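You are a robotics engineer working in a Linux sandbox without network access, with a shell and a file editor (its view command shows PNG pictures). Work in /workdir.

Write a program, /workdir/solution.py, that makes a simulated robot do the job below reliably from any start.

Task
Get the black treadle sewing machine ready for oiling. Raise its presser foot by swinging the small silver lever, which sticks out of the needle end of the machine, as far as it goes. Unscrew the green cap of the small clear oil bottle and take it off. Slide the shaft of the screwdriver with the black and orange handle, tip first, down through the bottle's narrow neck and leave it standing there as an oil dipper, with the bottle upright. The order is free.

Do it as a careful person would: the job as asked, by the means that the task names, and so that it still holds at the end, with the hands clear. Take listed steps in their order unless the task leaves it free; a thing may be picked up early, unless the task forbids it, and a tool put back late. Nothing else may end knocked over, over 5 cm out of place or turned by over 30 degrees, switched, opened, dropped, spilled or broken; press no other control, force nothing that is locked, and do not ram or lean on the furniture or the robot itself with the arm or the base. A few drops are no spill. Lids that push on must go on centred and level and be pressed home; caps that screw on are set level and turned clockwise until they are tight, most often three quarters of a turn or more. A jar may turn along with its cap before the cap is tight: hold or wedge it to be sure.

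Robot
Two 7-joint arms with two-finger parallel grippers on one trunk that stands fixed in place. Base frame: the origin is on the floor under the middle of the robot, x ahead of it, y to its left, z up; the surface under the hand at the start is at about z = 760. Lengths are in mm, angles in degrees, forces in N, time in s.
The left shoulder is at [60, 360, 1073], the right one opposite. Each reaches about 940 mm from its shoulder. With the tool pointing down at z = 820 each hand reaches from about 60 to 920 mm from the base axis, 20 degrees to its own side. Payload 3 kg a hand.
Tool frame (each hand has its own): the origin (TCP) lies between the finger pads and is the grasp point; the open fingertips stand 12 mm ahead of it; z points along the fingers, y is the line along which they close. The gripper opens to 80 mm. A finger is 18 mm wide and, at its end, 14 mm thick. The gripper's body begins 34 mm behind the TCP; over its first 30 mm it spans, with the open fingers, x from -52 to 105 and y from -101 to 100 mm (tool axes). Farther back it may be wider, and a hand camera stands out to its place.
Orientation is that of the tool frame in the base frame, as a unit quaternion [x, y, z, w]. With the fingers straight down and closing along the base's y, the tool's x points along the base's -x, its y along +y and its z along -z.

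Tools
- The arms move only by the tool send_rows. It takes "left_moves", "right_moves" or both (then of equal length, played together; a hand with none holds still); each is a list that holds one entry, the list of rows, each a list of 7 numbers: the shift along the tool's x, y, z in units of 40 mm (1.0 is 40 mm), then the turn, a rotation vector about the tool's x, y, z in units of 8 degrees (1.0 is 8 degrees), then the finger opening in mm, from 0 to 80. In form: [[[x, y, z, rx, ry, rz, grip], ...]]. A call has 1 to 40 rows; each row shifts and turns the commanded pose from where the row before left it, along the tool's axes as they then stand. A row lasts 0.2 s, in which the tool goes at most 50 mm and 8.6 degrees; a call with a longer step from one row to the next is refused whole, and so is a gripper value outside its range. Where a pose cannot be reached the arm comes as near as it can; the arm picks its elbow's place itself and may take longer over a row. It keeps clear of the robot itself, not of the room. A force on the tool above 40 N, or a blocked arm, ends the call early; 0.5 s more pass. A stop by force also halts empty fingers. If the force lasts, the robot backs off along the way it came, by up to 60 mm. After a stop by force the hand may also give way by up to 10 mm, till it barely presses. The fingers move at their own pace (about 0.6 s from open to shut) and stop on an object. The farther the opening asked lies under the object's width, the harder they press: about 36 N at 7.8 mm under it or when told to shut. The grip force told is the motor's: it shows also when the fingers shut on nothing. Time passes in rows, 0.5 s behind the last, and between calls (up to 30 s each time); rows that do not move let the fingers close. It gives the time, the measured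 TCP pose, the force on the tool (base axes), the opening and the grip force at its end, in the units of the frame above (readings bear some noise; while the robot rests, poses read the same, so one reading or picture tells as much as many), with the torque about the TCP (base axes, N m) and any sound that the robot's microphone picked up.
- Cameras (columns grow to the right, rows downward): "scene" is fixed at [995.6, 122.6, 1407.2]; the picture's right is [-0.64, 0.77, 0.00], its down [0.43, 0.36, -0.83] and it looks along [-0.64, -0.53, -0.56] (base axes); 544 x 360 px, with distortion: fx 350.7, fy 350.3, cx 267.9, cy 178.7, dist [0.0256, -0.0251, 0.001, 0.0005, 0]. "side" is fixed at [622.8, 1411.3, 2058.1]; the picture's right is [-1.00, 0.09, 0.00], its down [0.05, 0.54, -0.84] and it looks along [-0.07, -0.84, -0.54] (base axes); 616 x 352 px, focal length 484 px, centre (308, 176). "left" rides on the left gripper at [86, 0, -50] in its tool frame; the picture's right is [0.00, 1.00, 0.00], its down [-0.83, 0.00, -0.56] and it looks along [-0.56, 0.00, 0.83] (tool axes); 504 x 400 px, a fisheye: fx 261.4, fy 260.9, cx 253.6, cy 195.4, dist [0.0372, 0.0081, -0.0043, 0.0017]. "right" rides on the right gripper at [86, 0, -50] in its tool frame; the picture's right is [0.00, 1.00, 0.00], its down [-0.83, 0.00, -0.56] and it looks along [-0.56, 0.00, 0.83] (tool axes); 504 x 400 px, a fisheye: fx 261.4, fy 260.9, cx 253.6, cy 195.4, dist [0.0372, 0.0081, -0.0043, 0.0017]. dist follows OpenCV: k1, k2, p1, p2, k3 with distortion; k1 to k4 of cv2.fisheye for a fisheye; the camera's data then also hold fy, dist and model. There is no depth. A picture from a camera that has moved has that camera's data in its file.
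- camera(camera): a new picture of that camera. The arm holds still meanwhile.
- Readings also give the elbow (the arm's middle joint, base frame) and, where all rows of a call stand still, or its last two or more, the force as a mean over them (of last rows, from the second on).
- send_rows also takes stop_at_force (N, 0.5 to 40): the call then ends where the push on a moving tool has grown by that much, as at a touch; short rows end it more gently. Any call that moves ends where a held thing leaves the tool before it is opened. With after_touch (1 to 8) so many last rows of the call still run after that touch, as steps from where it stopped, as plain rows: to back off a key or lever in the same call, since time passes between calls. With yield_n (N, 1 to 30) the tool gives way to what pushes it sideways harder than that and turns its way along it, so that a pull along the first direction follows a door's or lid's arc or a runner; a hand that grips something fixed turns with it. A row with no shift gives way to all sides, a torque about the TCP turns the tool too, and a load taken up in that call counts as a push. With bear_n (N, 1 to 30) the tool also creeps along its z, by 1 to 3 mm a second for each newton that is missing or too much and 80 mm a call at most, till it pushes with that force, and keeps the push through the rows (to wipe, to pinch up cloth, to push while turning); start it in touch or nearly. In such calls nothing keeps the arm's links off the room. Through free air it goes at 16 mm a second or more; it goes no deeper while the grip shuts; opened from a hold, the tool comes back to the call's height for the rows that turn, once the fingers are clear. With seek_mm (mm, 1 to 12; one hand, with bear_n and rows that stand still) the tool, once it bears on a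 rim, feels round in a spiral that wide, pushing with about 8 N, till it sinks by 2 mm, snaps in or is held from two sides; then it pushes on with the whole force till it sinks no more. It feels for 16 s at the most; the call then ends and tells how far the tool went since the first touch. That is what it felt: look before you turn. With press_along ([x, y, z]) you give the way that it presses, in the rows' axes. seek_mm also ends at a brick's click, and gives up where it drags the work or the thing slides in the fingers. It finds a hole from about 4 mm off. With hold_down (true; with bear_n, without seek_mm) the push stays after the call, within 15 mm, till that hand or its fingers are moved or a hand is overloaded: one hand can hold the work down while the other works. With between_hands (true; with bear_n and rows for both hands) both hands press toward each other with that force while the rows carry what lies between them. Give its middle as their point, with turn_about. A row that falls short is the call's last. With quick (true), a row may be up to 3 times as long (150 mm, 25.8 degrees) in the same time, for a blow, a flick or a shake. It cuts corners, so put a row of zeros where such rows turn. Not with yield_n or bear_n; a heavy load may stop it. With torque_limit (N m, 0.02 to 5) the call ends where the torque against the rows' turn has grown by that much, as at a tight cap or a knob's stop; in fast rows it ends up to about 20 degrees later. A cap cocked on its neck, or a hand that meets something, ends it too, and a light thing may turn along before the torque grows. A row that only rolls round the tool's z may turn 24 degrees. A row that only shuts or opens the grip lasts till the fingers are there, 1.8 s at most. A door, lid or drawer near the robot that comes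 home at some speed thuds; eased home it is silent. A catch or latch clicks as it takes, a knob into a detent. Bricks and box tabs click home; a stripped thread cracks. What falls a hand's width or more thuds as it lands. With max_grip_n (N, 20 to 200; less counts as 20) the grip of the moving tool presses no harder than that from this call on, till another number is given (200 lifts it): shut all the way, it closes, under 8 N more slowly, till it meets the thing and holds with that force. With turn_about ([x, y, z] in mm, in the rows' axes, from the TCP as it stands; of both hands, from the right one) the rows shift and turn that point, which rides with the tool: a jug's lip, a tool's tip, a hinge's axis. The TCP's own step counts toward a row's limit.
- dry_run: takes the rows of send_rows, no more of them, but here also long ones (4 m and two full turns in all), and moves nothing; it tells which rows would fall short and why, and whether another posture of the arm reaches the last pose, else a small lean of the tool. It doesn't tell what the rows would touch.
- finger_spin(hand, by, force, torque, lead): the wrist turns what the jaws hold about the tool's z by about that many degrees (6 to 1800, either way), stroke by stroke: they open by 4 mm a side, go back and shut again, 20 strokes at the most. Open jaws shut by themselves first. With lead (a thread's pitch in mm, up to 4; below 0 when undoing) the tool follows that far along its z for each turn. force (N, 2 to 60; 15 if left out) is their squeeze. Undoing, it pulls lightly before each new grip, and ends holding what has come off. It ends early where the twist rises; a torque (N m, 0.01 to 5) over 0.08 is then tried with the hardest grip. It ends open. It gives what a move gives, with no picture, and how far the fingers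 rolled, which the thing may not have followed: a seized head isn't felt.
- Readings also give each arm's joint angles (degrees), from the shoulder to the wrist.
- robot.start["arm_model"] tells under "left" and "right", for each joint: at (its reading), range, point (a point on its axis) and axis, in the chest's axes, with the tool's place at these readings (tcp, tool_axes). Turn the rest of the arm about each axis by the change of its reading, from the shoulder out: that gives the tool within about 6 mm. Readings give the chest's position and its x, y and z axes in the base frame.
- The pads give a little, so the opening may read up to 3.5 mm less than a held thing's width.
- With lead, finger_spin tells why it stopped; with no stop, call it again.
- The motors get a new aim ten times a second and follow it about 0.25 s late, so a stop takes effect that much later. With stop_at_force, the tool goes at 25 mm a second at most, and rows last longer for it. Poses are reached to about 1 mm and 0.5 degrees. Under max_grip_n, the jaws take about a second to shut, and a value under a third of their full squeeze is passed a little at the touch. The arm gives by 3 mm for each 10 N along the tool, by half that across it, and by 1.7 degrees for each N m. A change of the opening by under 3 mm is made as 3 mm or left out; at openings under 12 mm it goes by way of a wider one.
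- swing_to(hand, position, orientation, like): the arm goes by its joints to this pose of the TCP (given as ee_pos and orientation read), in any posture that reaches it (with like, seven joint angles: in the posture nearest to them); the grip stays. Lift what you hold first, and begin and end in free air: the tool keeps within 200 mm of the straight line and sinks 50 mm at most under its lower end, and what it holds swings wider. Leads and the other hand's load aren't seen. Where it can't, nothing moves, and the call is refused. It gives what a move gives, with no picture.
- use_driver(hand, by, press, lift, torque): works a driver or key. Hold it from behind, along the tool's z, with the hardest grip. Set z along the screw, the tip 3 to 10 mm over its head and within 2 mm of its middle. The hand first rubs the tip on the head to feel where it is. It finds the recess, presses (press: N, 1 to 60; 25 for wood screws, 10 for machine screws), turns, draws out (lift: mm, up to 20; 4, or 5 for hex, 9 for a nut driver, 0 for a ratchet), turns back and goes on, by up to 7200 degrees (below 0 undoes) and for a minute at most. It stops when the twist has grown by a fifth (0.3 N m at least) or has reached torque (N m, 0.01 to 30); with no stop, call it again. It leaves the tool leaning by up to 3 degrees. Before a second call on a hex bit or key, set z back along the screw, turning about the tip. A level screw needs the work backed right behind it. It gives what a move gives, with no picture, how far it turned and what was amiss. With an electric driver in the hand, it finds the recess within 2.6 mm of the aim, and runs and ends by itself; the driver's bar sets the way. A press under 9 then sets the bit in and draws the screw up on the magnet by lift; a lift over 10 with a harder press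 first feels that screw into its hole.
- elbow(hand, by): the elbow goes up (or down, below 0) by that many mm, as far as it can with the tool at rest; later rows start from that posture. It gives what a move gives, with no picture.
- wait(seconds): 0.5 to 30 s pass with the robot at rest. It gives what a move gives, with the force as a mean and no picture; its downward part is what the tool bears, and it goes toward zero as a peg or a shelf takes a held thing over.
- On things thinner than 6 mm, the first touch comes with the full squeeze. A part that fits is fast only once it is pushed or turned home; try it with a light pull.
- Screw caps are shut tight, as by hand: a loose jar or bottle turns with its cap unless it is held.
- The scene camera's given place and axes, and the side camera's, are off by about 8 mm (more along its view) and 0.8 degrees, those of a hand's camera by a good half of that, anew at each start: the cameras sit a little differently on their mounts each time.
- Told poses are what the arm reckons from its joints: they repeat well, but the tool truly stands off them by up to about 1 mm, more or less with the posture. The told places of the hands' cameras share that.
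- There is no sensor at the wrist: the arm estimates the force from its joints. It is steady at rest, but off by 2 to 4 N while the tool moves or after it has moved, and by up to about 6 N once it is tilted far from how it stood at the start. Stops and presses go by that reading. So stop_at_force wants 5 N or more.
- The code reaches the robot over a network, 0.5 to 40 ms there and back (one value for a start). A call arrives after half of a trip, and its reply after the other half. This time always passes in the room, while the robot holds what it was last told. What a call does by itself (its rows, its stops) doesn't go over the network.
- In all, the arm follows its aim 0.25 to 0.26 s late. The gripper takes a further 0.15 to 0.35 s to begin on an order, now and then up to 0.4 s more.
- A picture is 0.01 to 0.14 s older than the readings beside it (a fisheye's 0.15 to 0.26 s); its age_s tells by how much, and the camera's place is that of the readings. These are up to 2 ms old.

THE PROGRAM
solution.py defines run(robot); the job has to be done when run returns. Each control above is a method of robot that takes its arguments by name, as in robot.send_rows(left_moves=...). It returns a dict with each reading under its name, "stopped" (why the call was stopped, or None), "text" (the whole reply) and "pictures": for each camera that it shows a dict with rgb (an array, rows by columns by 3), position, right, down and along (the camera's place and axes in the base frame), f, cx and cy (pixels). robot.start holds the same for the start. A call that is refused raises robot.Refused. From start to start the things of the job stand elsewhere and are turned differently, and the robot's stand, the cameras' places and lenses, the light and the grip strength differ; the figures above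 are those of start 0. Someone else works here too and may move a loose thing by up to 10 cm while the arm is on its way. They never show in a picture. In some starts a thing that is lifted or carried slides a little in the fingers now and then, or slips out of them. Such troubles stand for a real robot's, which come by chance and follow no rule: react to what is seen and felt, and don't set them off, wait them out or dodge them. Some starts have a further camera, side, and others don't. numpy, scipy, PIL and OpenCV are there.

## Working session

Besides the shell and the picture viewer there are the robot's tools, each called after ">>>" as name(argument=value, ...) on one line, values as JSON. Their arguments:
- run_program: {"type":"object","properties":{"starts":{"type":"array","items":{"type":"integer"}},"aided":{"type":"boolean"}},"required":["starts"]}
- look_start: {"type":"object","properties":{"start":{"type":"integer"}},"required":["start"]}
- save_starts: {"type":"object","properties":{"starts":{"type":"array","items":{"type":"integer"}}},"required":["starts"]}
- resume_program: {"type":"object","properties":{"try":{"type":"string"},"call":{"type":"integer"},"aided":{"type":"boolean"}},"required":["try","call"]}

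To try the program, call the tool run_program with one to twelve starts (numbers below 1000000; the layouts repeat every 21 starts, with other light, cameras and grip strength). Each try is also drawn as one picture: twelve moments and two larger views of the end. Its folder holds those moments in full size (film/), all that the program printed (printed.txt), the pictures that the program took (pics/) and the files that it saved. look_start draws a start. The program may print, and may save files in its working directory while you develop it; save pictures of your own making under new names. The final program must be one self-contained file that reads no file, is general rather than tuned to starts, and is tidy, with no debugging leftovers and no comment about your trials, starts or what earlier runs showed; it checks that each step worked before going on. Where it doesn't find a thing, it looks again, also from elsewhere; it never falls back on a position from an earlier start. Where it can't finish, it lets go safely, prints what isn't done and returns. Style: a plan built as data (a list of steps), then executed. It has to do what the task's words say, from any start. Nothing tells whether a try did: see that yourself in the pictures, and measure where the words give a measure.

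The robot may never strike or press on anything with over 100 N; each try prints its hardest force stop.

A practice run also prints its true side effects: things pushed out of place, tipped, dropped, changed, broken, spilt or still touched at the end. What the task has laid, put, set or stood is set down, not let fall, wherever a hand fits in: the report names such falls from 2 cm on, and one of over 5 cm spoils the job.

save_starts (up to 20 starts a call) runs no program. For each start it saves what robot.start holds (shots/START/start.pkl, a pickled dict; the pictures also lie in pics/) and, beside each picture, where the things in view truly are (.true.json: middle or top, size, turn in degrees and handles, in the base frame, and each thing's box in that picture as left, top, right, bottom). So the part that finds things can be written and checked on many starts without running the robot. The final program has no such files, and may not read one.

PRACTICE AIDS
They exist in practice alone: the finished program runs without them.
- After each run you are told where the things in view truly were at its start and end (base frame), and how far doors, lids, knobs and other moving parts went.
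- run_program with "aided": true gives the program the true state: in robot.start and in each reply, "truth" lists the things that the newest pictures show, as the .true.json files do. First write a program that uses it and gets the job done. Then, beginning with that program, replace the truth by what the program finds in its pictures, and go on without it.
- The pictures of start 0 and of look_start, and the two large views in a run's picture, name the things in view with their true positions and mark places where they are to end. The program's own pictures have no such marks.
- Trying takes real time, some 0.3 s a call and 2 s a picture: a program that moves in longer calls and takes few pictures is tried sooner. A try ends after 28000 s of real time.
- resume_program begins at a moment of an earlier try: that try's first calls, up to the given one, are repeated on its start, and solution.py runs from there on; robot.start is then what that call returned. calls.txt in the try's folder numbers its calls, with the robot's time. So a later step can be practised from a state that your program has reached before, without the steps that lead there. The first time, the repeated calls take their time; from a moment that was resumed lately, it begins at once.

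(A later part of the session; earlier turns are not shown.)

```bash
cd /workdir; sed -n 1,520p solution.py
```

```text
"""Gets the treadle sewing machine ready for oiling.

The job is a list of steps (PLAN, at the end of the file), each with an action and a test that
tells whether it is done. Things are found in the pictures of the hand cameras, and every motion
is tried on a model of the arms and the work place before it is sent.

Lengths are in mm, angles in degrees, forces in N. A pose is a pair (position, rotation matrix).
"""
from collections import namedtuple
from contextlib import suppress
from copy import copy
from itertools import islice, product

import cv2
import numpy as np
from scipy.spatial.transform import Rotation


class Setback(Exception):
    """A step did not go as planned and has to be tried again."""


# ---------------------------------------------------------------------------------------------
# Geometry
# ---------------------------------------------------------------------------------------------

X, Y, UP = np.eye(3)
TABLE = 760.0


def norm(v):
    return np.linalg.norm(v, axis=-1)


def unit(v):
    v = np.asarray(v, float)
    return v / (norm(v)[..., None] + 1e-12)


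def turn(axis, angle):
    return Rotation.from_rotvec(unit(axis) * angle, degrees=True).as_matrix()


def heading(angle):
    a = np.radians(angle)
    return np.stack([np.cos(a), np.sin(a), np.zeros_like(a)], -1)


def bearing(v):
    return float(np.degrees(np.arctan2(v[1], v[0])))


def at_height(point, z):
    return np.array([point[0], point[1], z], float)


def axes(z, x):
    """The rotation whose z axis is z and whose x axis lies nearest to x."""
    z = unit(z)
    x = unit(x - z * (x @ z))
    return np.column_stack([x, np.cross(z, x), z])


def aim(azimuth, pitch, roll=0.0):
    """Fingers along the azimuth and down by the pitch; at roll 0 the camera is on top."""
    return turn(UP, azimuth) @ turn(Y, pitch) @ axes(X, UP) @ turn(UP, roll)


def twist(first, second):
    """The rotation vector that leads from the first rotation to the second, in the first's axes."""
    return Rotation.from_matrix(np.swapaxes(first, -1, -2) @ second).as_rotvec(degrees=True)


def subdivide(ways, mm, degrees):
    """Positions and rotations in short steps along ways that have equally many poses."""
    p = np.array([[pose[0] for pose in way] for way in ways], float)
    r = np.array([[pose[1] for pose in way] for way in ways], float)
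    points, rotations = [p[:, 0]], [r[:, 0]]
    for k in range(p.shape[1] - 1):
        shift, roll = p[:, k + 1] - p[:, k], twist(r[:, k], r[:, k + 1])
        count = int(np.ceil(max(norm(shift).max() / mm, norm(roll).max() / degrees, 1e-6)))
        for share in np.arange(1, count + 1) / count:
            points.append(p[:, k] + shift * share)
            rotations.append(r[:, k] @ Rotation.from_rotvec(roll * share, degrees=True).as_matrix())
    return np.stack(points, 1), np.stack(rotations, 1)


# ---------------------------------------------------------------------------------------------
# The arms: kinematics and a body made of balls
# ---------------------------------------------------------------------------------------------

# From joint to joint with all angles at zero; the joints turn about z and y by turns.
LINKS = np.array([[0, 0, 0], [0, 0, 0], [0, 0, 316], [82.5, 0, 0], [-82.5, 0, 384], [0, 0, 0],
                  [-88, 0, 107], [0, 0, 100]], float)
# link, x, y, z, radius
ARM_BALLS = np.array([
    [1, 0, 0, 140, 62], [2, 0, 0, -90, 62], [2, 40, 20, -35, 60], [2, 82, 55, 0, 58],
    [3, 0, -55, 0, 58], [3, -45, -20, 35, 60], [3, -82, 0, 75, 60],
    [4, 0, 0, -250, 60], [4, 0, 20, -200, 55], [4, 0, 60, -155, 45], [4, 0, 80, -105, 42],
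    [4, 0, 85, -55, 46], [4, 0, 80, 0, 55], [4, 0, 25, 0, 57],
    [5, 0, 0, 0, 56], [5, -45, 0, -15, 50], [5, -88, 0, -38, 48], [5, -88, 0, 5, 46],
    [5, -88, 0, 45, 46]], float)
# x, y, z, radius in the tool's frame: palm, back of the hand, wrist, camera, box opposite it
HAND_BALLS = np.array(
    [[0, y, -56, 23] for y in (-80, -48, -16, 16, 48, 80)]
    + [[0, y, -45, 14] for y in (-90, 90)] + [[0, y, -78, 32] for y in (-72, -36, 0, 36, 72)]
    + [[0, 0, -125, 46], [0, 65, -122, 28], [0, -65, -122, 28]]
    + [[93, 0, -62, 22], [58, 0, -80, 13], [-39, 0, -52, 16], [-39, 0, -68, 16]], float)
FINGERTIP = 12.0
OPEN = 80.0
LENS = np.array([86.0, 0.0, -50.0]), axes(np.array([-0.5625, 0.0, 0.8268]), X)
NO_LOAD = np.zeros((0, 4))


def finger_balls(opening):
    return np.array([[0, side * (opening / 2 + y), z, r] for side in (-1, 1)
                     for y, z, r in ((7, 2, 11), (13, -14, 12), (15, -28, 13))], float)


def about_y(a):
    c, s, o = np.cos(a), np.sin(a), np.zeros_like(a)
    return np.stack([c, o, s, o, o + 1, o, -s, o, c], -1).reshape(a.shape + (3, 3))


def about_z(a):
    c, s, o = np.cos(a), np.sin(a), np.zeros_like(a)
    return np.stack([c, -s, o, s, c, o, o, o, o + 1], -1).reshape(a.shape + (3, 3))


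class Kinematics:
    """One arm's model. Postures q are arrays of shape (n, 7)."""

    def __init__(self, name, start):
        model = start["arm_model"][name]
        self.name = name
        self.limits = np.array(model["range"], float)
        self.shoulder = np.array(start["chest position"], float) + model["point"][0]
        self.sign = np.where(np.arange(7) % 2, 1.0, np.sign(model["axis"][0][2]))

    def links(self, q):
        """Origins and axes of the seven links and of the tool."""
        a = np.radians(q * self.sign)
        p, r = np.tile(self.shoulder, (len(q), 1)), np.tile(np.eye(3), (len(q), 1, 1))
        origins, frames = [], []
        for j, link in enumerate(LINKS):
            p = p + r @ link
            if j < 7:
                r = r @ (about_y if j % 2 else about_z)(a[:, j])
            origins.append(p)
            frames.append(r)
        return np.stack(origins, 1), np.stack(frames, 1)

    def tool(self, q):
        origins, frames = self.links(q)
        return origins[:, 7], frames[:, 7]

    def leeway(self, q):
        """How far the joints are from their limits and the elbow from being stretched."""
        return np.minimum(np.minimum(q - self.limits[:, 0], self.limits[:, 1] - q).min(1),
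                          q[:, 3] - 27)

    def postures(self, p, r, step=7.0):
        """All postures that reach a pose, for a comb of angles of the last joint."""
        q7 = np.arange(*self.limits[6], step)
        r6 = r @ about_z(-np.radians(q7 * self.sign[6]))
        wrist = p - r @ LINKS[7] - r6 @ LINKS[6] - self.shoulder
        upper, fore = LINKS[2] + LINKS[3], LINKS[4]
        found = []
        with np.errstate(invalid="ignore"):
            bend = (norm(wrist) ** 2 - upper @ upper - fore @ fore) / (2 * norm(upper) * norm(fore))
            q4 = np.arccos(bend) + np.arctan2(upper[0], upper[2]) - np.arctan2(fore[0], fore[2])
            v = about_y(-q4) @ upper + fore
            w = np.einsum("nji,nj->ni", r6, wrist)
            first = np.arcsin(-w[:, 1] / v[:, 0])
            for q5, s in product((first, np.pi - first), (1, -1)):
                q6 = np.arctan2(v[:, 0] * np.cos(q5), v[:, 2]) - np.arctan2(w[:, 0], w[:, 2])
                m = r6 @ about_y(-q6) @ about_z(-q5) @ about_y(-q4)
                q = np.column_stack([np.arctan2(s * m[:, 1, 2], s * m[:, 0, 2]),
                                     s * np.arccos(np.clip(m[:, 2, 2], -1, 1)),
                                     np.arctan2(s * m[:, 2, 1], -s * m[:, 2, 0]), q4, q5, q6])
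                q = (np.degrees(q) * self.sign[:6] + 180) % 360 - 180
                found.append(np.column_stack([q, q7]))
            q = np.concatenate(found)
            return q[self.leeway(q) > 0]

    def follow(self, q, p, r):
        """The postures after a short move of the tool to p and r, with the least joint motion."""
        for _ in range(2):
            origins, frames = self.links(q)
            spin = np.stack([frames[:, j, :, 2 - j % 2] * self.sign[j] for j in range(7)], 1)
            sweep = np.cross(spin, origins[:, 7:] - origins[:, :7])
            jacobian = np.concatenate([sweep / 300, spin], 2)
            error = np.concatenate([(p - origins[:, 7]) / 300,
                                    np.cross(frames[:, 7], r, axis=1).sum(2) / 2], 1)
            gram = jacobian.transpose(0, 2, 1) @ jacobian + 1e-5 * np.eye(6)
            q = q + np.degrees(jacobian @ np.linalg.solve(gram, error[..., None]))[..., 0]
        return q

    def balls(self, q):
        """Centres of the arm's balls, and the tool's pose."""
        origins, frames = self.links(q)
        link = ARM_BALLS[:, 0].astype(int)
        offsets = ARM_BALLS[:, 1:4] * [1, self.sign[0], 1]
        centres = origins[:, link] + np.einsum("nbij,bj->nbi", frames[:, link], offsets)
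        return centres, origins[:, 7], frames[:, 7]


def carried(balls, p, r):
    """Centres of balls that ride with the tool."""
    return p[:, None] + balls[:, :3] @ r.transpose(0, 2, 1)


def ball_gap(first, first_radii, second, second_radii):
    """The least gap between two sets of balls, for each posture."""
    squared = ((first ** 2).sum(-1)[:, :, None] + (second ** 2).sum(-1)[:, None]
               - 2 * first @ second.transpose(0, 2, 1))
    return (np.sqrt(np.maximum(squared, 0)) - first_radii[:, None] - second_radii).min((1, 2))


# ---------------------------------------------------------------------------------------------
# Free space and motion planning
# ---------------------------------------------------------------------------------------------

# An upright prism with rounded edges: a rectangle (centre, half sides, yaw) grown by a radius.
Solid = namedtuple("Solid", "name centre half radius low high yaw")
# A way that an arm can go: which of the offered ways, its postures from end to end, its merit.
Option = namedtuple("Option", "index postures merit")


def block(name, x, y, z, radius=0.0):
    half = np.array([np.ptp(x), np.ptp(y)]) / 2 - radius
    return Solid(name, np.array([np.mean(x), np.mean(y), 0]), half, radius, z[0], z[1], 0.0)


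def column(name, centre, radius, low, high):
    return Solid(name, at_height(centre, 0), np.zeros(2), radius, low, high, 0.0)


# The room that the arms keep out of, in the machine's frame: the origin is under the middle of
# its bed, x points to its back and y to its needle end.
TABLE_TOP = ((-275, 210), (-365, 620))
KEEP_OUT = [
    block("table", *TABLE_TOP, (0, TABLE)),
    block("bed", (-94, 84), (-194, 183), (TABLE, 764)),
    block("bobbin", (-88, -42), (-33, 13), (TABLE, 780)),
    block("head", (-26, 37), (92, 149), (853, 977), 10),
    block("needle", (-14, 24), (105, 135), (TABLE, 1008)),
    block("tension", (-50, -10), (103, 135), (877, 909), 12),
    block("take-up", (-42, -20), (88, 114), (935, 962), 8),
    block("lever", (-50, 30), (149, 168), (825, 895)),
    block("arm", (-25, 45), (-180, 95), (895, 1005)),
    block("pillar", (-52, 55), (-180, -75), (TABLE, 970)),
    block("wheel", (-70, 90), (-235, -175), (TABLE, 1000)),
    column("jar", (-197, -165), 70, TABLE, 1018),
    column("rags", (98, 238), 63, TABLE, 815),
    column("rags", (98, 238), 52, 815, 836),
    block("bundle", (-138, 140), (446, 600), (TABLE, 808), 55),
    block("bundle", (-135, 135), (476, 570), (808, 840), 45),
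    block("boxes", (92, 260), (-365, 140), (TABLE, 900)),
    block("patterns", (140, 260), (140, 620), (TABLE, 870)),
    block("wall", (125, 600), (-1500, 1500), (980, 2500)),
    block("laundry", (-1500, 600), (1120, 1500), (0, 2500)),
    block("laundry", (-1500, -950), (500, 1500), (1340, 2500)),
    block("laundry", (-1500, 600), (-1500, 1500), (1640, 2500)),
]
ROBOT_STAND = [block("stand", (-290, 170), (-570, 570), (0, 745)),
               column("stand", (-160, 0), 45, 745, 1750)]
ARM_PAD = 12.0      # extra gap that the links keep, since their places are less sure
NEAR_GAP = 4.0      # least gap of a planned working motion
FREE_GAP = 22.0     # least gap on the way between two of them
LEEWAY = 13.0       # least distance of the joints from their limits
EASED = dict(gap=0.0, leeway=8.0)   # for a motion that the step before has reckoned with


def solid_gaps(solids, centres, radii):
    """Gaps of shape (postures, balls, solids)."""
    table = np.array([[*s.centre[:2], *s.half, s.radius, (s.low + s.high) / 2, (s.high - s.low) / 2,
                       *heading(s.yaw)[:2]] for s in solids], np.float32)
    cx, cy, hx, hy, radius, cz, hz, cos, sin = table.T
    centres = centres.astype(np.float32)
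    dx, dy = centres[..., :1] - cx, centres[..., 1:2] - cy
    u, v = np.abs(dx * cos + dy * sin) - hx, np.abs(dy * cos - dx * sin) - hy
    flat = np.sqrt(np.maximum(u, 0) ** 2 + np.maximum(v, 0) ** 2) - radius
    tall = np.abs(centres[..., 2:] - cz) - hz
    outside = np.sqrt(np.maximum(flat, 0) ** 2 + np.maximum(tall, 0) ** 2)
    return outside + np.minimum(np.maximum(flat, tall), 0) - radii.astype(np.float32)[:, None]


def trunk(arm):
    """The column that bears an arm, and its shoulder."""
    return [column("trunk", arm.shoulder, 85, 745, 1000),
            column("trunk", arm.shoulder, 135, 1000, 1140)]


class Space:
    """What one arm has to keep clear of. Fingers and load may meet the solids named in touch."""

    def __init__(self, arm, solids, other, opening, load=NO_LOAD, touch=()):
        self.arm, self.solids = arm, solids
        self.other_centres, self.other_radii = other
        self.hand = np.vstack([HAND_BALLS, finger_balls(opening), load])
        self.free_pairs = np.outer(np.arange(len(self.hand)) >= len(HAND_BALLS),
                                   [s.name in touch for s in solids])
        self.trunk = trunk(arm)

    def hand_gap(self, p, r):
        centres, radii = carried(self.hand, p, r), self.hand[:, 3]
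        gaps = np.where(self.free_pairs, np.inf, solid_gaps(self.solids, centres, radii))
        return np.minimum(gaps.min((1, 2)), self.other_gap(centres, radii))

    def other_gap(self, centres, radii):
        return ball_gap(centres, radii, self.other_centres[None], self.other_radii)

    def link_gap(self, q):
        centres, p, r = self.arm.balls(q)
        radii = ARM_BALLS[:, 4] + ARM_PAD
        hand, hand_radii = carried(self.hand, p, r), self.hand[:, 3]
        return np.min([
            solid_gaps(self.solids, centres, radii).min((1, 2)),
            self.other_gap(centres, radii),
            solid_gaps(self.trunk, centres[:, 8:], radii[8:]).min((1, 2)),
            solid_gaps(self.trunk, hand, hand_radii).min((1, 2)),
            ball_gap(hand, hand_radii, centres[:, :11], radii[:11]) + 20], axis=0)

    def gap(self, q):
        return np.minimum(self.link_gap(q), self.hand_gap(*self.arm.tool(q)))

    def options(self, ways, near=None, costs=None, start=None, gap=NEAR_GAP, leeway=LEEWAY):
        """The ways that the arm can follow, with the postures to do so, the best first.

        Postures close to `near` are preferred; with `start`, only that first posture is tried.
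        """
        p, r = subdivide(ways, 25, 12)
        hand = np.min([self.hand_gap(p[:, t], r[:, t]) for t in range(p.shape[1])], axis=0)
        seeds = [(i, start[None] if start is not None else self.arm.postures(p[i, 0], r[i, 0]))
                 for i in np.flatnonzero(hand >= gap)]
        index = np.array([i for i, q in seeds for _ in q], int)
        if not len(index):
            return []
        trail = np.concatenate([q for _, q in seeds])[:, None]
        least, slack = np.full((2, len(index)), np.inf)
        for t in range(p.shape[1]):
            q = self.arm.follow(trail[:, -1], p[index, t], r[index, t])
            slack = np.minimum(slack, self.arm.leeway(q))
            keep = ((slack >= leeway) & (np.abs(q - trail[:, -1]).max(1) < 22)
                    & (norm(self.arm.tool(q)[0] - p[index, t]) < 1))
            if keep.any():
                least[keep] = np.minimum(least[keep], self.link_gap(q[keep]))
            keep &= least >= gap
            if not keep.any():
                return []
            trail = np.concatenate([trail, q[:, None]], 1)[keep]
            index, least, slack = index[keep], least[keep], slack[keep]
        merit = (np.interp(hand[index], (0, 10, 30), (0, 25, 35)) + np.minimum(least, 50) / 2
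                 + np.interp(slack, (10, 22, 35), (0, 18, 24)))
        if near is not None:
            merit -= norm(trail[:, 0] - near) / 12
        if costs is not None:
            merit -= np.asarray(costs)[index]
        return [Option(index[k], trail[k, 1:], merit[k]) for k in np.argsort(-merit)]

    def route(self, start, goal, rng):
        """Postures that lead from start to goal by straight joint motions, or None."""
        ends = np.array([start, goal])
        end_gaps = self.gap(ends)

        def free(a, b):
            q = np.linspace(a, b, int(np.abs(b - a).max() / 2.5) + 2)
            from_ends = np.abs(q[:, None] - ends).max(2)
            least = np.minimum((end_gaps - 3 + from_ends).min(1), FREE_GAP)
            return bool((self.gap(q) >= least).all())

        if free(start, goal):
            return [start, goal]
        low = np.maximum(ends.min(0) - 70, self.arm.limits[:, 0] + 8)
        high = np.minimum(ends.max(0) + 70, self.arm.limits[:, 1] - 8)
        trees = [[[start]], [[goal]]]
        for k in range(1500):
            grown, other = trees[k % 2], trees[1 - k % 2]
            target = rng.uniform(low, high)
            branch = min(grown, key=lambda path: norm(path[-1] - target))
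            q = branch[-1] + unit(target - branch[-1]) * min(45, norm(target - branch[-1]))
            if not free(branch[-1], q):
                continue
            grown.append(branch + [q])
            meeting = min(other, key=lambda path: norm(path[-1] - q))
            if free(q, meeting[-1]):
                path = grown[-1] + meeting[::-1]
                return self.shortened(path[::-1] if k % 2 else path, free, rng)
        return None

    @staticmethod
    def shortened(path, free, rng):
        for _ in range(40):
            if len(path) > 2:
                i, j = np.sort(rng.choice(len(path) - 1, 2, replace=False))
                a, b = (path[k] + (path[k + 1] - path[k]) * rng.random() for k in (i, j))
                if free(a, b):
                    path = path[:i + 1] + [a, b] + path[j + 1:]
        kept, i = [path[0]], 0
        while i < len(path) - 1:
            i = next(j for j in range(len(path) - 1, i, -1) if j == i + 1 or free(path[i], path[j]))
            kept.append(path[i])
        return kept
# ---------------------------------------------------------------------------------------------
# The hand cameras
# ---------------------------------------------------------------------------------------------

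# Part of a pattern: points where a layer of the picture is high, and their neighbours where it is
# low. If it is unsigned, only a difference counts. A pattern is a list of such parts.
Part = namedtuple("Part", "layer high low unsigned", defaults=[False])


class Picture:
    """A fisheye picture, taken with the tool at a pose and the lens at a pose on the tool."""

    def __init__(self, data, pose, lens):
        self.focal = np.array([data["f"], data.get("fy", data["f"])])
        self.middle = np.array([data["cx"], data["cy"]])
        self.bend = [*data["dist"][::-1], 1.0]
        self.pose = pose
        self.eye = pose[0] + pose[1] @ lens[0]
        self.axes = pose[1] @ lens[1] @ turn(UP, 90)
        red, green, blue = cv2.split(cv2.GaussianBlur(np.float32(data["rgb"]), (0, 0), 0.6))
        hue = np.dstack([red - green, green - blue]) / (red[..., None] + 25)
        greenness = (green - np.maximum(red, blue)) / np.sqrt(green + 25)
        # Each layer is scaled so that a step of 1 is a clear difference.
        self.layers = {"light": np.log((red + green + blue) / 3 + 8) * 2,
                       "green": np.clip(greenness * 0.9, -0.2, 1.8),
                       "gold": (np.minimum(red, green) - blue) / (red + 40) * 8,
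                       "orange": np.maximum(2 - 8 * norm(hue - np.float32([0.36, 0.19])), 0)}

    def pixels(self, points):
        x, y, z = np.moveaxis((points - self.eye) @ self.axes, -1, 0)
        radius = np.hypot(x, y) + 1e-9
        angle = np.minimum(np.arctan2(radius, z), 1.5)
        scale = angle * np.polyval(self.bend, angle ** 2) / radius
        return self.middle + self.focal * np.stack([x * scale, y * scale], -1)

    def sample(self, layer, points):
        """A layer's values at a two-dimensional array of points; NaN outside the picture."""
        pixels = self.pixels(points).astype(np.float32)
        return cv2.remap(self.layers[layer], pixels, None, cv2.INTER_LINEAR, borderValue=np.nan)

    def match(self, pattern, origins, frames):
        """From -1 to 1, how clearly the picture shows a pattern in each of the given places."""
        marks = []
        for layer, *sides, unsigned in pattern:
            high, low = (self.sample(layer, carried(side, origins, frames)) for side in sides)
            steps = np.nan_to_num(np.tanh(high - low))
            marks.append((np.abs(steps) if unsigned else steps).mean(1))
        return np.mean(marks, axis=0)

    def match_round(self, pattern, origins, directions):
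        """The same for a round thing; the pattern's z is its axis and its x faces the camera."""
        across = unit(np.cross(directions, self.eye - origins))
        directions = np.broadcast_to(directions, across.shape)
        return self.match(pattern, origins,
                          np.stack([np.cross(across, directions), across, directions], -1))


def lattice(steps, counts):
    return np.array(list(product(*(range(-n, n + 1) for n in counts)))) * steps


def rated(score, candidates):
    return np.concatenate([score(candidates[k:k + 2000]) for k in range(0, len(candidates), 2000)])


def search(score, centre, steps, counts, levels=5):
    """The parameters that score best, on a lattice round the centre and then on ever finer ones."""
    best = np.array(centre, float)
    for level in range(levels):
        grid = best + lattice(np.divide(steps, 2 ** level), counts)
        scores = rated(score, grid)
        best, counts = grid[scores.argmax()], np.minimum(counts, 1)
    return best, scores.max()


def edges(layer, lines, spacing, reach):
    """Part of a pattern: lines, each given as its two ends and the way to its high side."""
    high, low = [], []
    for first, last, way in np.array(lines, float):
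        points = np.linspace(first, last, int(norm(last - first) / spacing) + 1)
        high.append(points + unit(way) * reach)
        low.append(points - unit(way) * reach)
    return Part(layer, np.concatenate(high), np.concatenate(low))


# The edges of a finger's dark pad and of its white link, with y counted from the gripping face.
PAD_EDGES = [((9, 9.3, -3), (9, 9.3, 10), Y), ((9, 1, 11.2), (9, 8, 11.2), UP),
             ((-9, 1, -3.3), (-9, 8, -3.3), -UP), ((6, 9.3, -3.8), (-7, 9.3, -3.4), -UP)]
LINK_EDGES = [((9, 10, 11.2), (9, 13, 11.2), UP), ((9, 14.2, -3), (9, 14.2, 10), Y),
              ((9, 16.3, -5.1), (9, 26, -19.4), (0, 3, 2)), ((9, 26.6, -21), (9, 26.6, -28), Y)]


def find_lens(pictures, opening):
    """How the lens truly sits on the tool, from the edges of the fingers, or None."""
    parts = [edges("light", PAD_EDGES[:1], 1.5, 0.45), edges("light", PAD_EDGES[1:], 1.5, 0.45),
             edges("light", LINK_EDGES, 1.5, 0.45)._replace(unsigned=True)]
    pattern = [Part(layer, *((side + Y * opening / 2) * [1, finger, 1] for side in sides), unsigned)
               for layer, *sides, unsigned in parts for finger in (1, -1)]

    def lenses(errors):
        """Errors: three shifts along the lens's axes, and its roll."""
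        return LENS[0] + errors[:, :3] @ LENS[1].T, LENS[1] @ about_z(np.radians(errors[:, 3]))

    def score(errors):
        places, frames = lenses(errors)
        marks = []
        for picture in pictures:
            seen = picture.pose[1] @ LENS[1] @ frames.transpose(0, 2, 1)
            origins = picture.eye - np.einsum("nij,nj->ni", seen, places)
            marks.append(picture.match(pattern, origins, seen))
        return np.mean(marks, axis=0)

    error = search(score, np.zeros(4), (0.7, 0.7, 1.6, 0), (14, 14, 14, 0), 1)[0]
    error, mark = search(score, error, (0.4, 0.4, 0.8, 0.25), (3, 3, 4, 4))
    return tuple(part[0] for part in lenses(error[None])) if mark > 0.3 else None
```

```bash
cd /workdir; sed -n 520,960p solution.py
```

```text
# ---------------------------------------------------------------------------------------------
# The things of the job, and how they are found
# ---------------------------------------------------------------------------------------------

# The machine's frame: its origin on the floor under the bed, its yaw.
Machine = namedtuple("Machine", "origin yaw")
# The screwdriver: where the shaft leaves the handle, and the direction of the tip.
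Driver = namedtuple("Driver", "collar direction")

BED_LEVEL = 762.5
BED_FRONT, BED_BACK, BED_WHEEL_END, BED_NEEDLE_END = -93.5, 82.0, -193.0, 182.5
BED_ROWS = (-79.5, 68.9)                    # two rows of gold diamonds run along the bed
BED_DIAMONDS = np.linspace(-176.8, 165.2, 30)
NEEDLE_PLATE, NEEDLE_PLATE_RADIUS = np.array([-4.3, 119.4, BED_LEVEL]), 30.2

BOTTLE_RADIUS, MOUTH_RADIUS, OIL_LEVEL, NECK_LEVEL = 25.0, 10.0, 815.0, 910.0
BOTTLE_WALLS = [((25, 8), (25, 96)), ((24, 101), (13.5, 131))]    # radius and height of their ends
CAP_RADIUS, CAP_HEIGHT, CAP_ON_NECK = 17.0, 13.5, 901.0

SHAFT = 102.0
DRIVER_LEVEL, DRIVER_SLOPE = 771.0, 0.07    # of its axis at the collar, when it lies on the table
# Rings round the screwdriver's axis: how far from the collar, radius, and rounding of their edge.
BUTT_END, COLLAR_END = (-94.5, 16.0, 11.0), (-6.0, 13.0, 6.0)
BUTT_SEAM, COLLAR_SEAM = (-90.5, 15.0, 0.0), (-25.3, 11.5, 0.0)
ORANGE_RINGS = [(-21, 11.9, 0), (-14, 12.4, 0)]
BLACK_RINGS = [(-80, 15.6, 0), (-68, 15.6, 0), (-56, 15.6, 0), (-44, 14.9, 0), (-34, 13.2, 0)]
SHAFT_RINGS = [(along, 3.0, 0) for along in range(10, 88, 11)]
TIP_RINGS = [(along, 2.8, 0) for along in (90, 93, 96)]

CIRCLE = heading(np.arange(5, 360, 10.0))


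def in_base(machine, points):
    return machine.origin + np.asarray(points, float) @ turn(UP, machine.yaw).T


def table_lattice(machine, step, level):
    x, y = (np.arange(low - 30, high, step) for low, high in TABLE_TOP)
    return in_base(machine, list(product(x, y, [level])))


def bed_outline(reach):
    front, back, wheel, needle, z = BED_FRONT, BED_BACK, BED_WHEEL_END, BED_NEEDLE_END, BED_LEVEL
    return [edges("light", [((front, wheel + 20, z), (front, -50, z), -X),
                            ((front, 50, z), (front, needle - 20, z), -X)], 22, reach),
            edges("light", [((front + 20, needle, z), (back - 30, needle, z), Y),
                            ((front + 20, wheel, z), (back - 90, wheel, z), -Y)], 14, reach)]


def bed_pattern():
    diamonds = np.array(list(product(BED_ROWS, BED_DIAMONDS[14:], [BED_LEVEL]))
                        + list(product(BED_ROWS[:1], BED_DIAMONDS[:12], [BED_LEVEL])))
    twice = np.tile(diamonds, (2, 1))
    sides = np.repeat([[1.0], [-1.0]], len(diamonds), axis=0)
    plate = Part("light", *(NEEDLE_PLATE + CIRCLE * (NEEDLE_PLATE_RADIUS + way) for way in (-3, 3)))
    return [Part("gold", twice, twice + sides * X * 7),
            Part("light", twice, twice + sides * Y * 5.9), plate, plate, *bed_outline(4)]


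def machine_score(pictures, pattern):
    def score(places):
        origins, frames = places * [1, 1, 0], about_z(np.radians(places[:, 2]))
        return sum(picture.match(pattern, origins, frames) for picture in pictures)
    return score


def find_machine(pictures, guess=None):
    """The machine, by its black bed with gold diamonds, or None. A guess goes with a near view."""
    if guess is None:
        places = lattice((20, 20, 8), (25, 45, 10)) + [750, 0, 0]
        marks = rated(machine_score(pictures, bed_outline(16)), places)
        seeds = []
        for place in places[np.argsort(-marks)[:300]]:
            if all(np.abs(place - seed).max() > 30 for seed in seeds):
                seeds.append(place)
        for reach in (9, 5):
            outline = machine_score(pictures, bed_outline(reach))
            seeds = [search(outline, seed, np.multiply((0.8, 0.8, 0.3), reach), (3, 3, 3), 2)[0]
                     for seed in seeds[:6]]
    else:
        seeds = [[*guess.origin[:2], guess.yaw]]
    pattern = bed_pattern()
    score = machine_score(pictures, pattern)
    place = max((search(score, seed, (3, 2.5, 0.8), (6, 8, 4)) for seed in seeds),
                key=lambda fit: fit[1])[0]
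    rows_seen = max(machine_score([picture], pattern[:1])(place[None])[0] for picture in pictures)
    clear = rows_seen > (0.12 if guess is None else 0.25)
    return Machine(at_height(place, 0), place[2]) if clear else None


def drum_outline(radius, height, reach):
    """Points inside and outside the outline of an upright cylinder that is seen from above."""
    upward = -np.sign(CIRCLE[:, :1]) * UP
    return [CIRCLE * (radius + way) + upward * (height / 2 + way) + UP * height / 2
            for way in (-reach, reach)]


def find_upright(pictures, pattern, places, least):
    """The best of the places for the foot of a round upright thing, made exact, or None."""
    def score(reach, views=pictures):
        return lambda feet: sum(view.match_round(pattern(reach), feet, UP) for view in views)

    if not len(places):
        return None
    foot = places[rated(score(5), places).argmax()]
    foot = search(score(1.5), foot, (1.5, 1.5, 0), (5, 5, 0))[0]
    return foot if max(score(3, [picture])(foot[None])[0] for picture in pictures) > least else None


def find_cap(pictures, machine, level=CAP_ON_NECK):
    """The middle of the green cap's lower rim, if it is at that level, or None."""
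    def pattern(reach):
        return [Part("green", *drum_outline(CAP_RADIUS, CAP_HEIGHT, reach))]

    places = table_lattice(machine, 7, level)
    green = [picture.sample("green", places[None] + UP * 8)[0] > 0.4 for picture in pictures]
    return find_upright(pictures, pattern, places[np.any(green, 0)], 0.6)


def find_open_bottle(pictures, places):
    """The foot of the clear bottle, by its dull oil and its outline, near one of the places."""
    def pattern(reach):
        oil = drum_outline(BOTTLE_RADIUS - 1.5, OIL_LEVEL - TABLE, reach)[::-1]
        walls = [((0, side * r0, z0), (0, side * r1, z1), Y)
                 for side in (1, -1) for (r0, z0), (r1, z1) in BOTTLE_WALLS]
        return [Part("light", *oil), Part("gold", *oil),
                edges("light", walls, 6, reach)._replace(unsigned=True)]

    return find_upright(pictures, pattern, places, 0.25)


def find_neck(picture, foot):
    """The mouth of the bottle near where it should be, seen from above as a dark disc; or None."""
    def score(reach):
        pattern = [Part("light", CIRCLE * (MOUTH_RADIUS + reach), CIRCLE * (MOUTH_RADIUS - reach))]
        return lambda places: picture.match(pattern, places, np.eye(3)[None])

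    place, mark = search(score(2), at_height(foot, NECK_LEVEL), (1.5, 1.5, 0), (12, 12, 0), 2)
    return search(score(0.6), place, (0.5, 0.5, 0), (4, 4, 0), 3)[0] if mark > 0.6 else None


def driver_pattern(picture, driver, reach):
    """The screwdriver from there: orange outline, seams, black outline, grey shaft on the table."""
    eye = picture.eye - driver.collar
    eye = X * norm(np.cross(eye, driver.direction)) + UP * (eye @ driver.direction)

    def edge(rings, angles, seam=0):
        """Points on the rings, and the way outward; an angle of 90 is toward the tip."""
        along, radius, rounding, angle = np.array([(*ring, a) for ring in rings for a in angles]).T
        view = eye - np.outer(along, UP)
        ahead, (cos, sin, _) = unit(np.cross(view, Y)), heading(angle).T
        outward = np.outer(cos, Y) + ahead * sin[:, None]
        normal = unit(outward + view * (radius / norm(view) ** 2)[:, None])
        radial = np.column_stack([sin, cos, 0 * sin]) if seam else unit(normal * [1, 1, 0])
        points = (np.outer(along, UP) + radial * (radius - rounding)[:, None]
                  + normal * rounding[:, None])
        return np.array([points, ahead * seam if seam else outward])

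    def part(layer, inside, *edges):
        points, outward = np.concatenate(edges, 1)
        step = outward * reach * inside
        return Part(layer, points - step, points + step)

    parts = [part("orange", 1, edge([BUTT_END], range(180, 361, 30)), edge(ORANGE_RINGS, (0, 180)),
                  edge([COLLAR_END], range(0, 181, 30))),
             part("orange", 1, edge([BUTT_SEAM], (35, 55, 125, 145), 1),
                  edge([COLLAR_SEAM], (40, 65, 90, 115, 140), -1)),
             part("light", -1, edge(BLACK_RINGS, (0, 180)), edge(TIP_RINGS, (0, 180)),
                  edge([(SHAFT - 2, 2, 2)], (90,)))]
    if driver.collar[2] < TABLE + 30:
        parts.append(part("gold", -1, edge(SHAFT_RINGS, (0, 180))))
    return parts


def fit_driver(pictures, drivers, seed, rounds, cost=0.0):
    """The screwdriver that fits the pictures best, and its mark in the picture that fits best.

    `drivers` turns parameters into screwdrivers, and `cost` is that of their distance from zero.
    Each round has a reach, the steps of the parameters and their counts.
    """
    def single(place):
        return Driver(*(part[0] for part in drivers(np.array([place], float))))

    def marks(places, reach):
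        return np.array([picture.match_round(driver_pattern(picture, single(seed), reach),
                                             *drivers(places)) for picture in pictures])

    for reach, steps, counts in rounds:
        seed = search(lambda places: marks(places, reach).sum(0) - cost * norm(places),
                      seed, steps, counts, 3)[0]
    return single(seed), marks(seed[None], 3).max()


def find_lying_driver(pictures, machine):
    """The screwdriver lying on the table, found from the orange collar of its handle; or None."""
    def drivers(places):
        directions = unit(heading(places[:, 2]) - UP * DRIVER_SLOPE)
        return Driver(places * [1, 1, 0] + UP * DRIVER_LEVEL + directions * 13, directions)

    spots = table_lattice(machine, 7, DRIVER_LEVEL)
    spots = spots[np.any([picture.sample("orange", spots[None])[0] > 1 for picture in pictures], 0)]
    if not len(spots):
        return None
    seeds = []
    for yaw in range(0, 360, 6):
        places, near = spots * [1, 1, 0] + UP * yaw, Driver(spots.mean(0), heading(yaw))
        marks = sum(picture.match_round(driver_pattern(picture, near, 6), *drivers(places))
                    for picture in pictures)
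        seeds.append((marks.max(), *places[marks.argmax()]))
    rounds = [(4, (3, 3, 2), (3, 3, 3)), (2, (1, 1, 0.7), (3, 3, 3))]
    driver, mark = max((fit_driver(pictures, drivers, max(seeds[k:k + 10])[1:], rounds)
                        for k in range(0, 60, 10)), key=lambda fit: fit[1])
    return driver if mark > 0.45 else None


def held_driver(grip, pose):
    return Driver(pose[0] + pose[1] @ grip.collar, pose[1] @ grip.direction)


def grip_of(driver, pose):
    return Driver((driver.collar - pose[0]) @ pose[1], driver.direction @ pose[1])


def centred(grip):
    """A grip once the fingers have closed, which brings the screwdriver into their middle."""
    return Driver(grip.collar * [1, 0, 1], unit(grip.direction * [1, 0, 1]))


def shows_driver(picture, guess, least):
    """Whether a picture from close by shows the screwdriver this clearly where it should be."""
    def drivers(slides):
        return Driver(guess.collar + slides * guess.direction, guess.direction + 0 * slides)

    seen, mark = fit_driver([picture], drivers, [0.0], [(4, [2], [30])], 0.002)
    return mark > least and norm(seen.collar - guess.collar) < 15


def slide_between(before, after, grip):
    """By how much the ends of the handle's orange parts differ in two pictures of its holder."""
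    along, across = np.arange(-140, 30, 0.5)[:, None, None], np.arange(-8, 9, 2)[:, None]
    points = grip.collar + along * grip.direction + across * Y
    first, second = ((picture.sample("orange", picture.pose[0] + points @ picture.pose[1].T) > 0.7
                      ).sum(1) > 2 for picture in (before, after))
    return 0.5 * np.count_nonzero(first != second)


def find_held_driver(picture, guess, across):
    """The screwdriver between fingers that close along `across`, seen from the side; or None."""
    sideways = np.cross(across, guess.direction)

    def drivers(slides):
        """Slides: of the handle along its axis, and of its two ends across that."""
        collars = guess.collar + slides[:, :1] * guess.direction + slides[:, 1:2] * sideways
        tilts = slides[:, 1:2] - slides[:, 2:]
        return Driver(collars, unit(guess.direction * 100 + tilts * sideways))

    rounds = [(4, [2.5] * 3, (9, 8, 8)), (2, [1] * 3, (3, 3, 4)), (1.2, [0.5] * 3, (2, 3, 3))]
    driver, mark = fit_driver([picture], drivers, np.zeros(3), rounds, 0.002)
    return driver if mark > 0.35 else None


def find_dipper(pictures, foot):
    """The screwdriver, if it stands in the bottle with its handle on the neck; else None."""
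    def drivers(places):
        """Places: of the collar from the middle of the neck, and of the tip from under that."""
        leans = np.column_stack([places[:, 3:], np.full(len(places), -SHAFT)])
        return Driver(at_height(foot, NECK_LEVEL) + places[:, :3], unit(leans))

    rounds = [(3, (4, 4, 3, 8, 8), (2, 2, 1, 3, 3))]
    driver, mark = fit_driver(pictures, drivers, np.zeros(5), rounds)
    return driver if mark > 0.48 else None

# ---------------------------------------------------------------------------------------------
# Driving the robot
# ---------------------------------------------------------------------------------------------

FULL_GRIP = 200


class Arm(Kinematics):
    """One arm of the robot: what it reads, what it was last told and what it holds."""

    def __init__(self, name, robot, readings):
        super().__init__(name, robot.start)
        self.robot, self.readings = robot, readings
        self.partner = None
        self.lens = None
        self.target, self.opening = self.pose, OPEN
        self.rest, self.resting = self.posture, True
        self.holds, self.load, self.held_width = None, NO_LOAD, 0.0
        self.way_in = None              # opening and poses by which it went in between things

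    @property
    def pose(self):
        return (np.array(self.readings[self.name + "_ee_pos"], float),
                Rotation.from_quat(self.readings[self.name + "_orientation"]).as_matrix())

    @property
    def posture(self):
        return np.array(self.readings[self.name + "_joint angles"], float)

    @property
    def width(self):
        return self.readings[self.name + "_width"]

    def body(self, postures):
        """Centres and radii of the balls of the arm, its hand and its load, in some postures."""
        centres, p, r = self.balls(np.atleast_2d(postures))
        hand = np.vstack([HAND_BALLS, finger_balls(self.width), self.load])
        return (np.concatenate([centres, carried(hand, p, r)], 1).reshape(-1, 3),
                np.tile(np.concatenate([ARM_BALLS[:, 4], hand[:, 3]]), len(p)))

    def call(self, control, **arguments):
        """Uses a control and tells what stopped it, if anything did."""
        reply = getattr(self.robot, control)(**arguments)
        self.readings.update(reply)
        stopped = reply.get("stopped")
        if stopped:
            self.target = self.pose
        self.check_load(stopped and "left the tool" in stopped)
        self.partner.check_load()
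        return stopped

    def take(self, thing, load=NO_LOAD):
        self.holds, self.load, self.held_width = thing, load, self.width

    def check_load(self, gone=False):
        if self.holds and (gone or self.width < self.held_width / 2):
            thing, self.holds, self.load = self.holds, None, NO_LOAD
            if self.way_in is None and self.target[0][2] < TABLE + 100:
                self.way_in = self.opening, [self.shifted(UP * 50), self.target]
            raise Setback(f"the {thing} slipped out of the {self.name} hand")

    def send(self, rows, end, **guards):
        """Sends rows that lead to the pose `end`."""
        self.target = end
        return self.call("send_rows", **{self.name + "_moves": [rows]}, **guards)

    def move(self, way, mm=25.0, degrees=7.0, **guards):
        """Goes straight from pose to pose in rows this long; tells what stopped it, if anything."""
        p, r = (part[0] for part in subdivide([[self.target, *way]], mm, degrees))
        rows = np.column_stack([np.einsum("nji,nj->ni", r[:-1], np.diff(p, axis=0)) / 40,
                                twist(r[:-1], r[1:]) / 8, np.full(len(p) - 1, self.opening)])
        for first in range(0, len(rows), 40):
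            last = min(first + 40, len(rows))
            stopped = self.send(rows[first:last].tolist(), (p[last], r[last]), **guards)
            if stopped:
                return stopped
        return None

    def glide(self, way, **pace):
        """A move through free air, which has to arrive."""
        for _ in range(2):
            stopped = self.move(way, **pace)
            if stopped:
                raise Setback(f"the {self.name} arm was stopped: {stopped}")
            p, r = self.pose
            if norm(p - way[-1][0]) < 3 and norm(twist(r, way[-1][1])) < 1.5:
                return
            way = way[-1:]
        raise Setback(f"the {self.name} arm fell short of its aim")

    def shifted(self, shift):
        return self.target[0] + shift, self.target[1]

    def jaws(self, opening, force=FULL_GRIP):
        """Sets the opening; whatever was held is let go."""
        self.holds, self.load = None, NO_LOAD
        if opening != self.opening:
            self.opening = opening
            self.send([[0.0] * 6 + [float(opening)]] * 2, self.target, max_grip_n=force)

    def roll(self, angle, opening, force):
        """Sets the opening and then turns about the tool's z."""
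        self.opening, count = opening, int(np.ceil(abs(angle) / 20))
        steps = [0.0] + [angle / count / 8] * count
        return self.send([[0.0] * 5 + [step, float(opening)] for step in steps],
                         (self.target[0], self.target[1] @ turn(UP, angle)), max_grip_n=force)

    def back_out(self):
        """Opens the fingers and takes the hand back along the way by which it went in."""
        if self.way_in is not None:
            opening, poses = self.way_in
            self.jaws(opening)
            self.way_in = None
            nearest = np.argmin([norm(pose[0] - self.pose[0]) for pose in poses])
            self.move(poses[:max(nearest, 1)][::-1], mm=14)

    def swing(self, posture):
        """Goes by the joints to a posture; tells whether the robot agreed to."""
        (p,), (r,) = self.tool(posture[None])
        quaternion = Rotation.from_matrix(r).as_quat()
        try:
            stopped = self.call("swing_to", hand=self.name, position=p.tolist(),
                                orientation=quaternion.tolist(), like=posture.tolist())
        except self.robot.Refused:
            return False
        if stopped:
            raise Setback(f"the {self.name} arm was stopped: {stopped}")
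        self.target = p, r
        return True

    def shot(self):
        """The data of a new picture, once the arm has stood for longer than a picture's age."""
        self.call("wait", seconds=0.5)
        self.call("camera", camera=self.name)
        return self.readings["pictures"][self.name], self.pose

    def picture(self):
        return Picture(*self.shot(), self.lens)


# A way that an arm can go: its poses, the postures along it, its merit, which of the offered ways
# it is, and the poses that lead straight to its start (if none, the arm swings there).
Choice = namedtuple("Choice", "arm way postures merit key lead", defaults=[None])
GOOD = 40           # the merit of a way with room to spare


def best_merit(choices):
    return max([choice.merit for choice in choices], default=-200)


class Job:
    """The two arms, and what is known of the work place and of the work."""

    def __init__(self, robot):
        readings = dict(robot.start)
        self.arms = left, right = [Arm(name, robot, readings) for name in ("left", "right")]
        left.partner, right.partner = right, left
        self.rng = np.random.default_rng(0)
        self.machine = None
        self.bottle = None              # the middle of its foot
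        self.bottle_home = None         # where it belongs, while it stands elsewhere
        self.neck_sure = False          # the open neck was seen there, and nothing has cast doubt
        self.rocking = False            # the neck was seen to move to and fro
        self.doubted = None             # the last place on which doubt was cast
        self.cap = None                 # where it lies on the table
        self.driver = None              # where it lies on the table
        self.driver_home = None         # where it lay last
```

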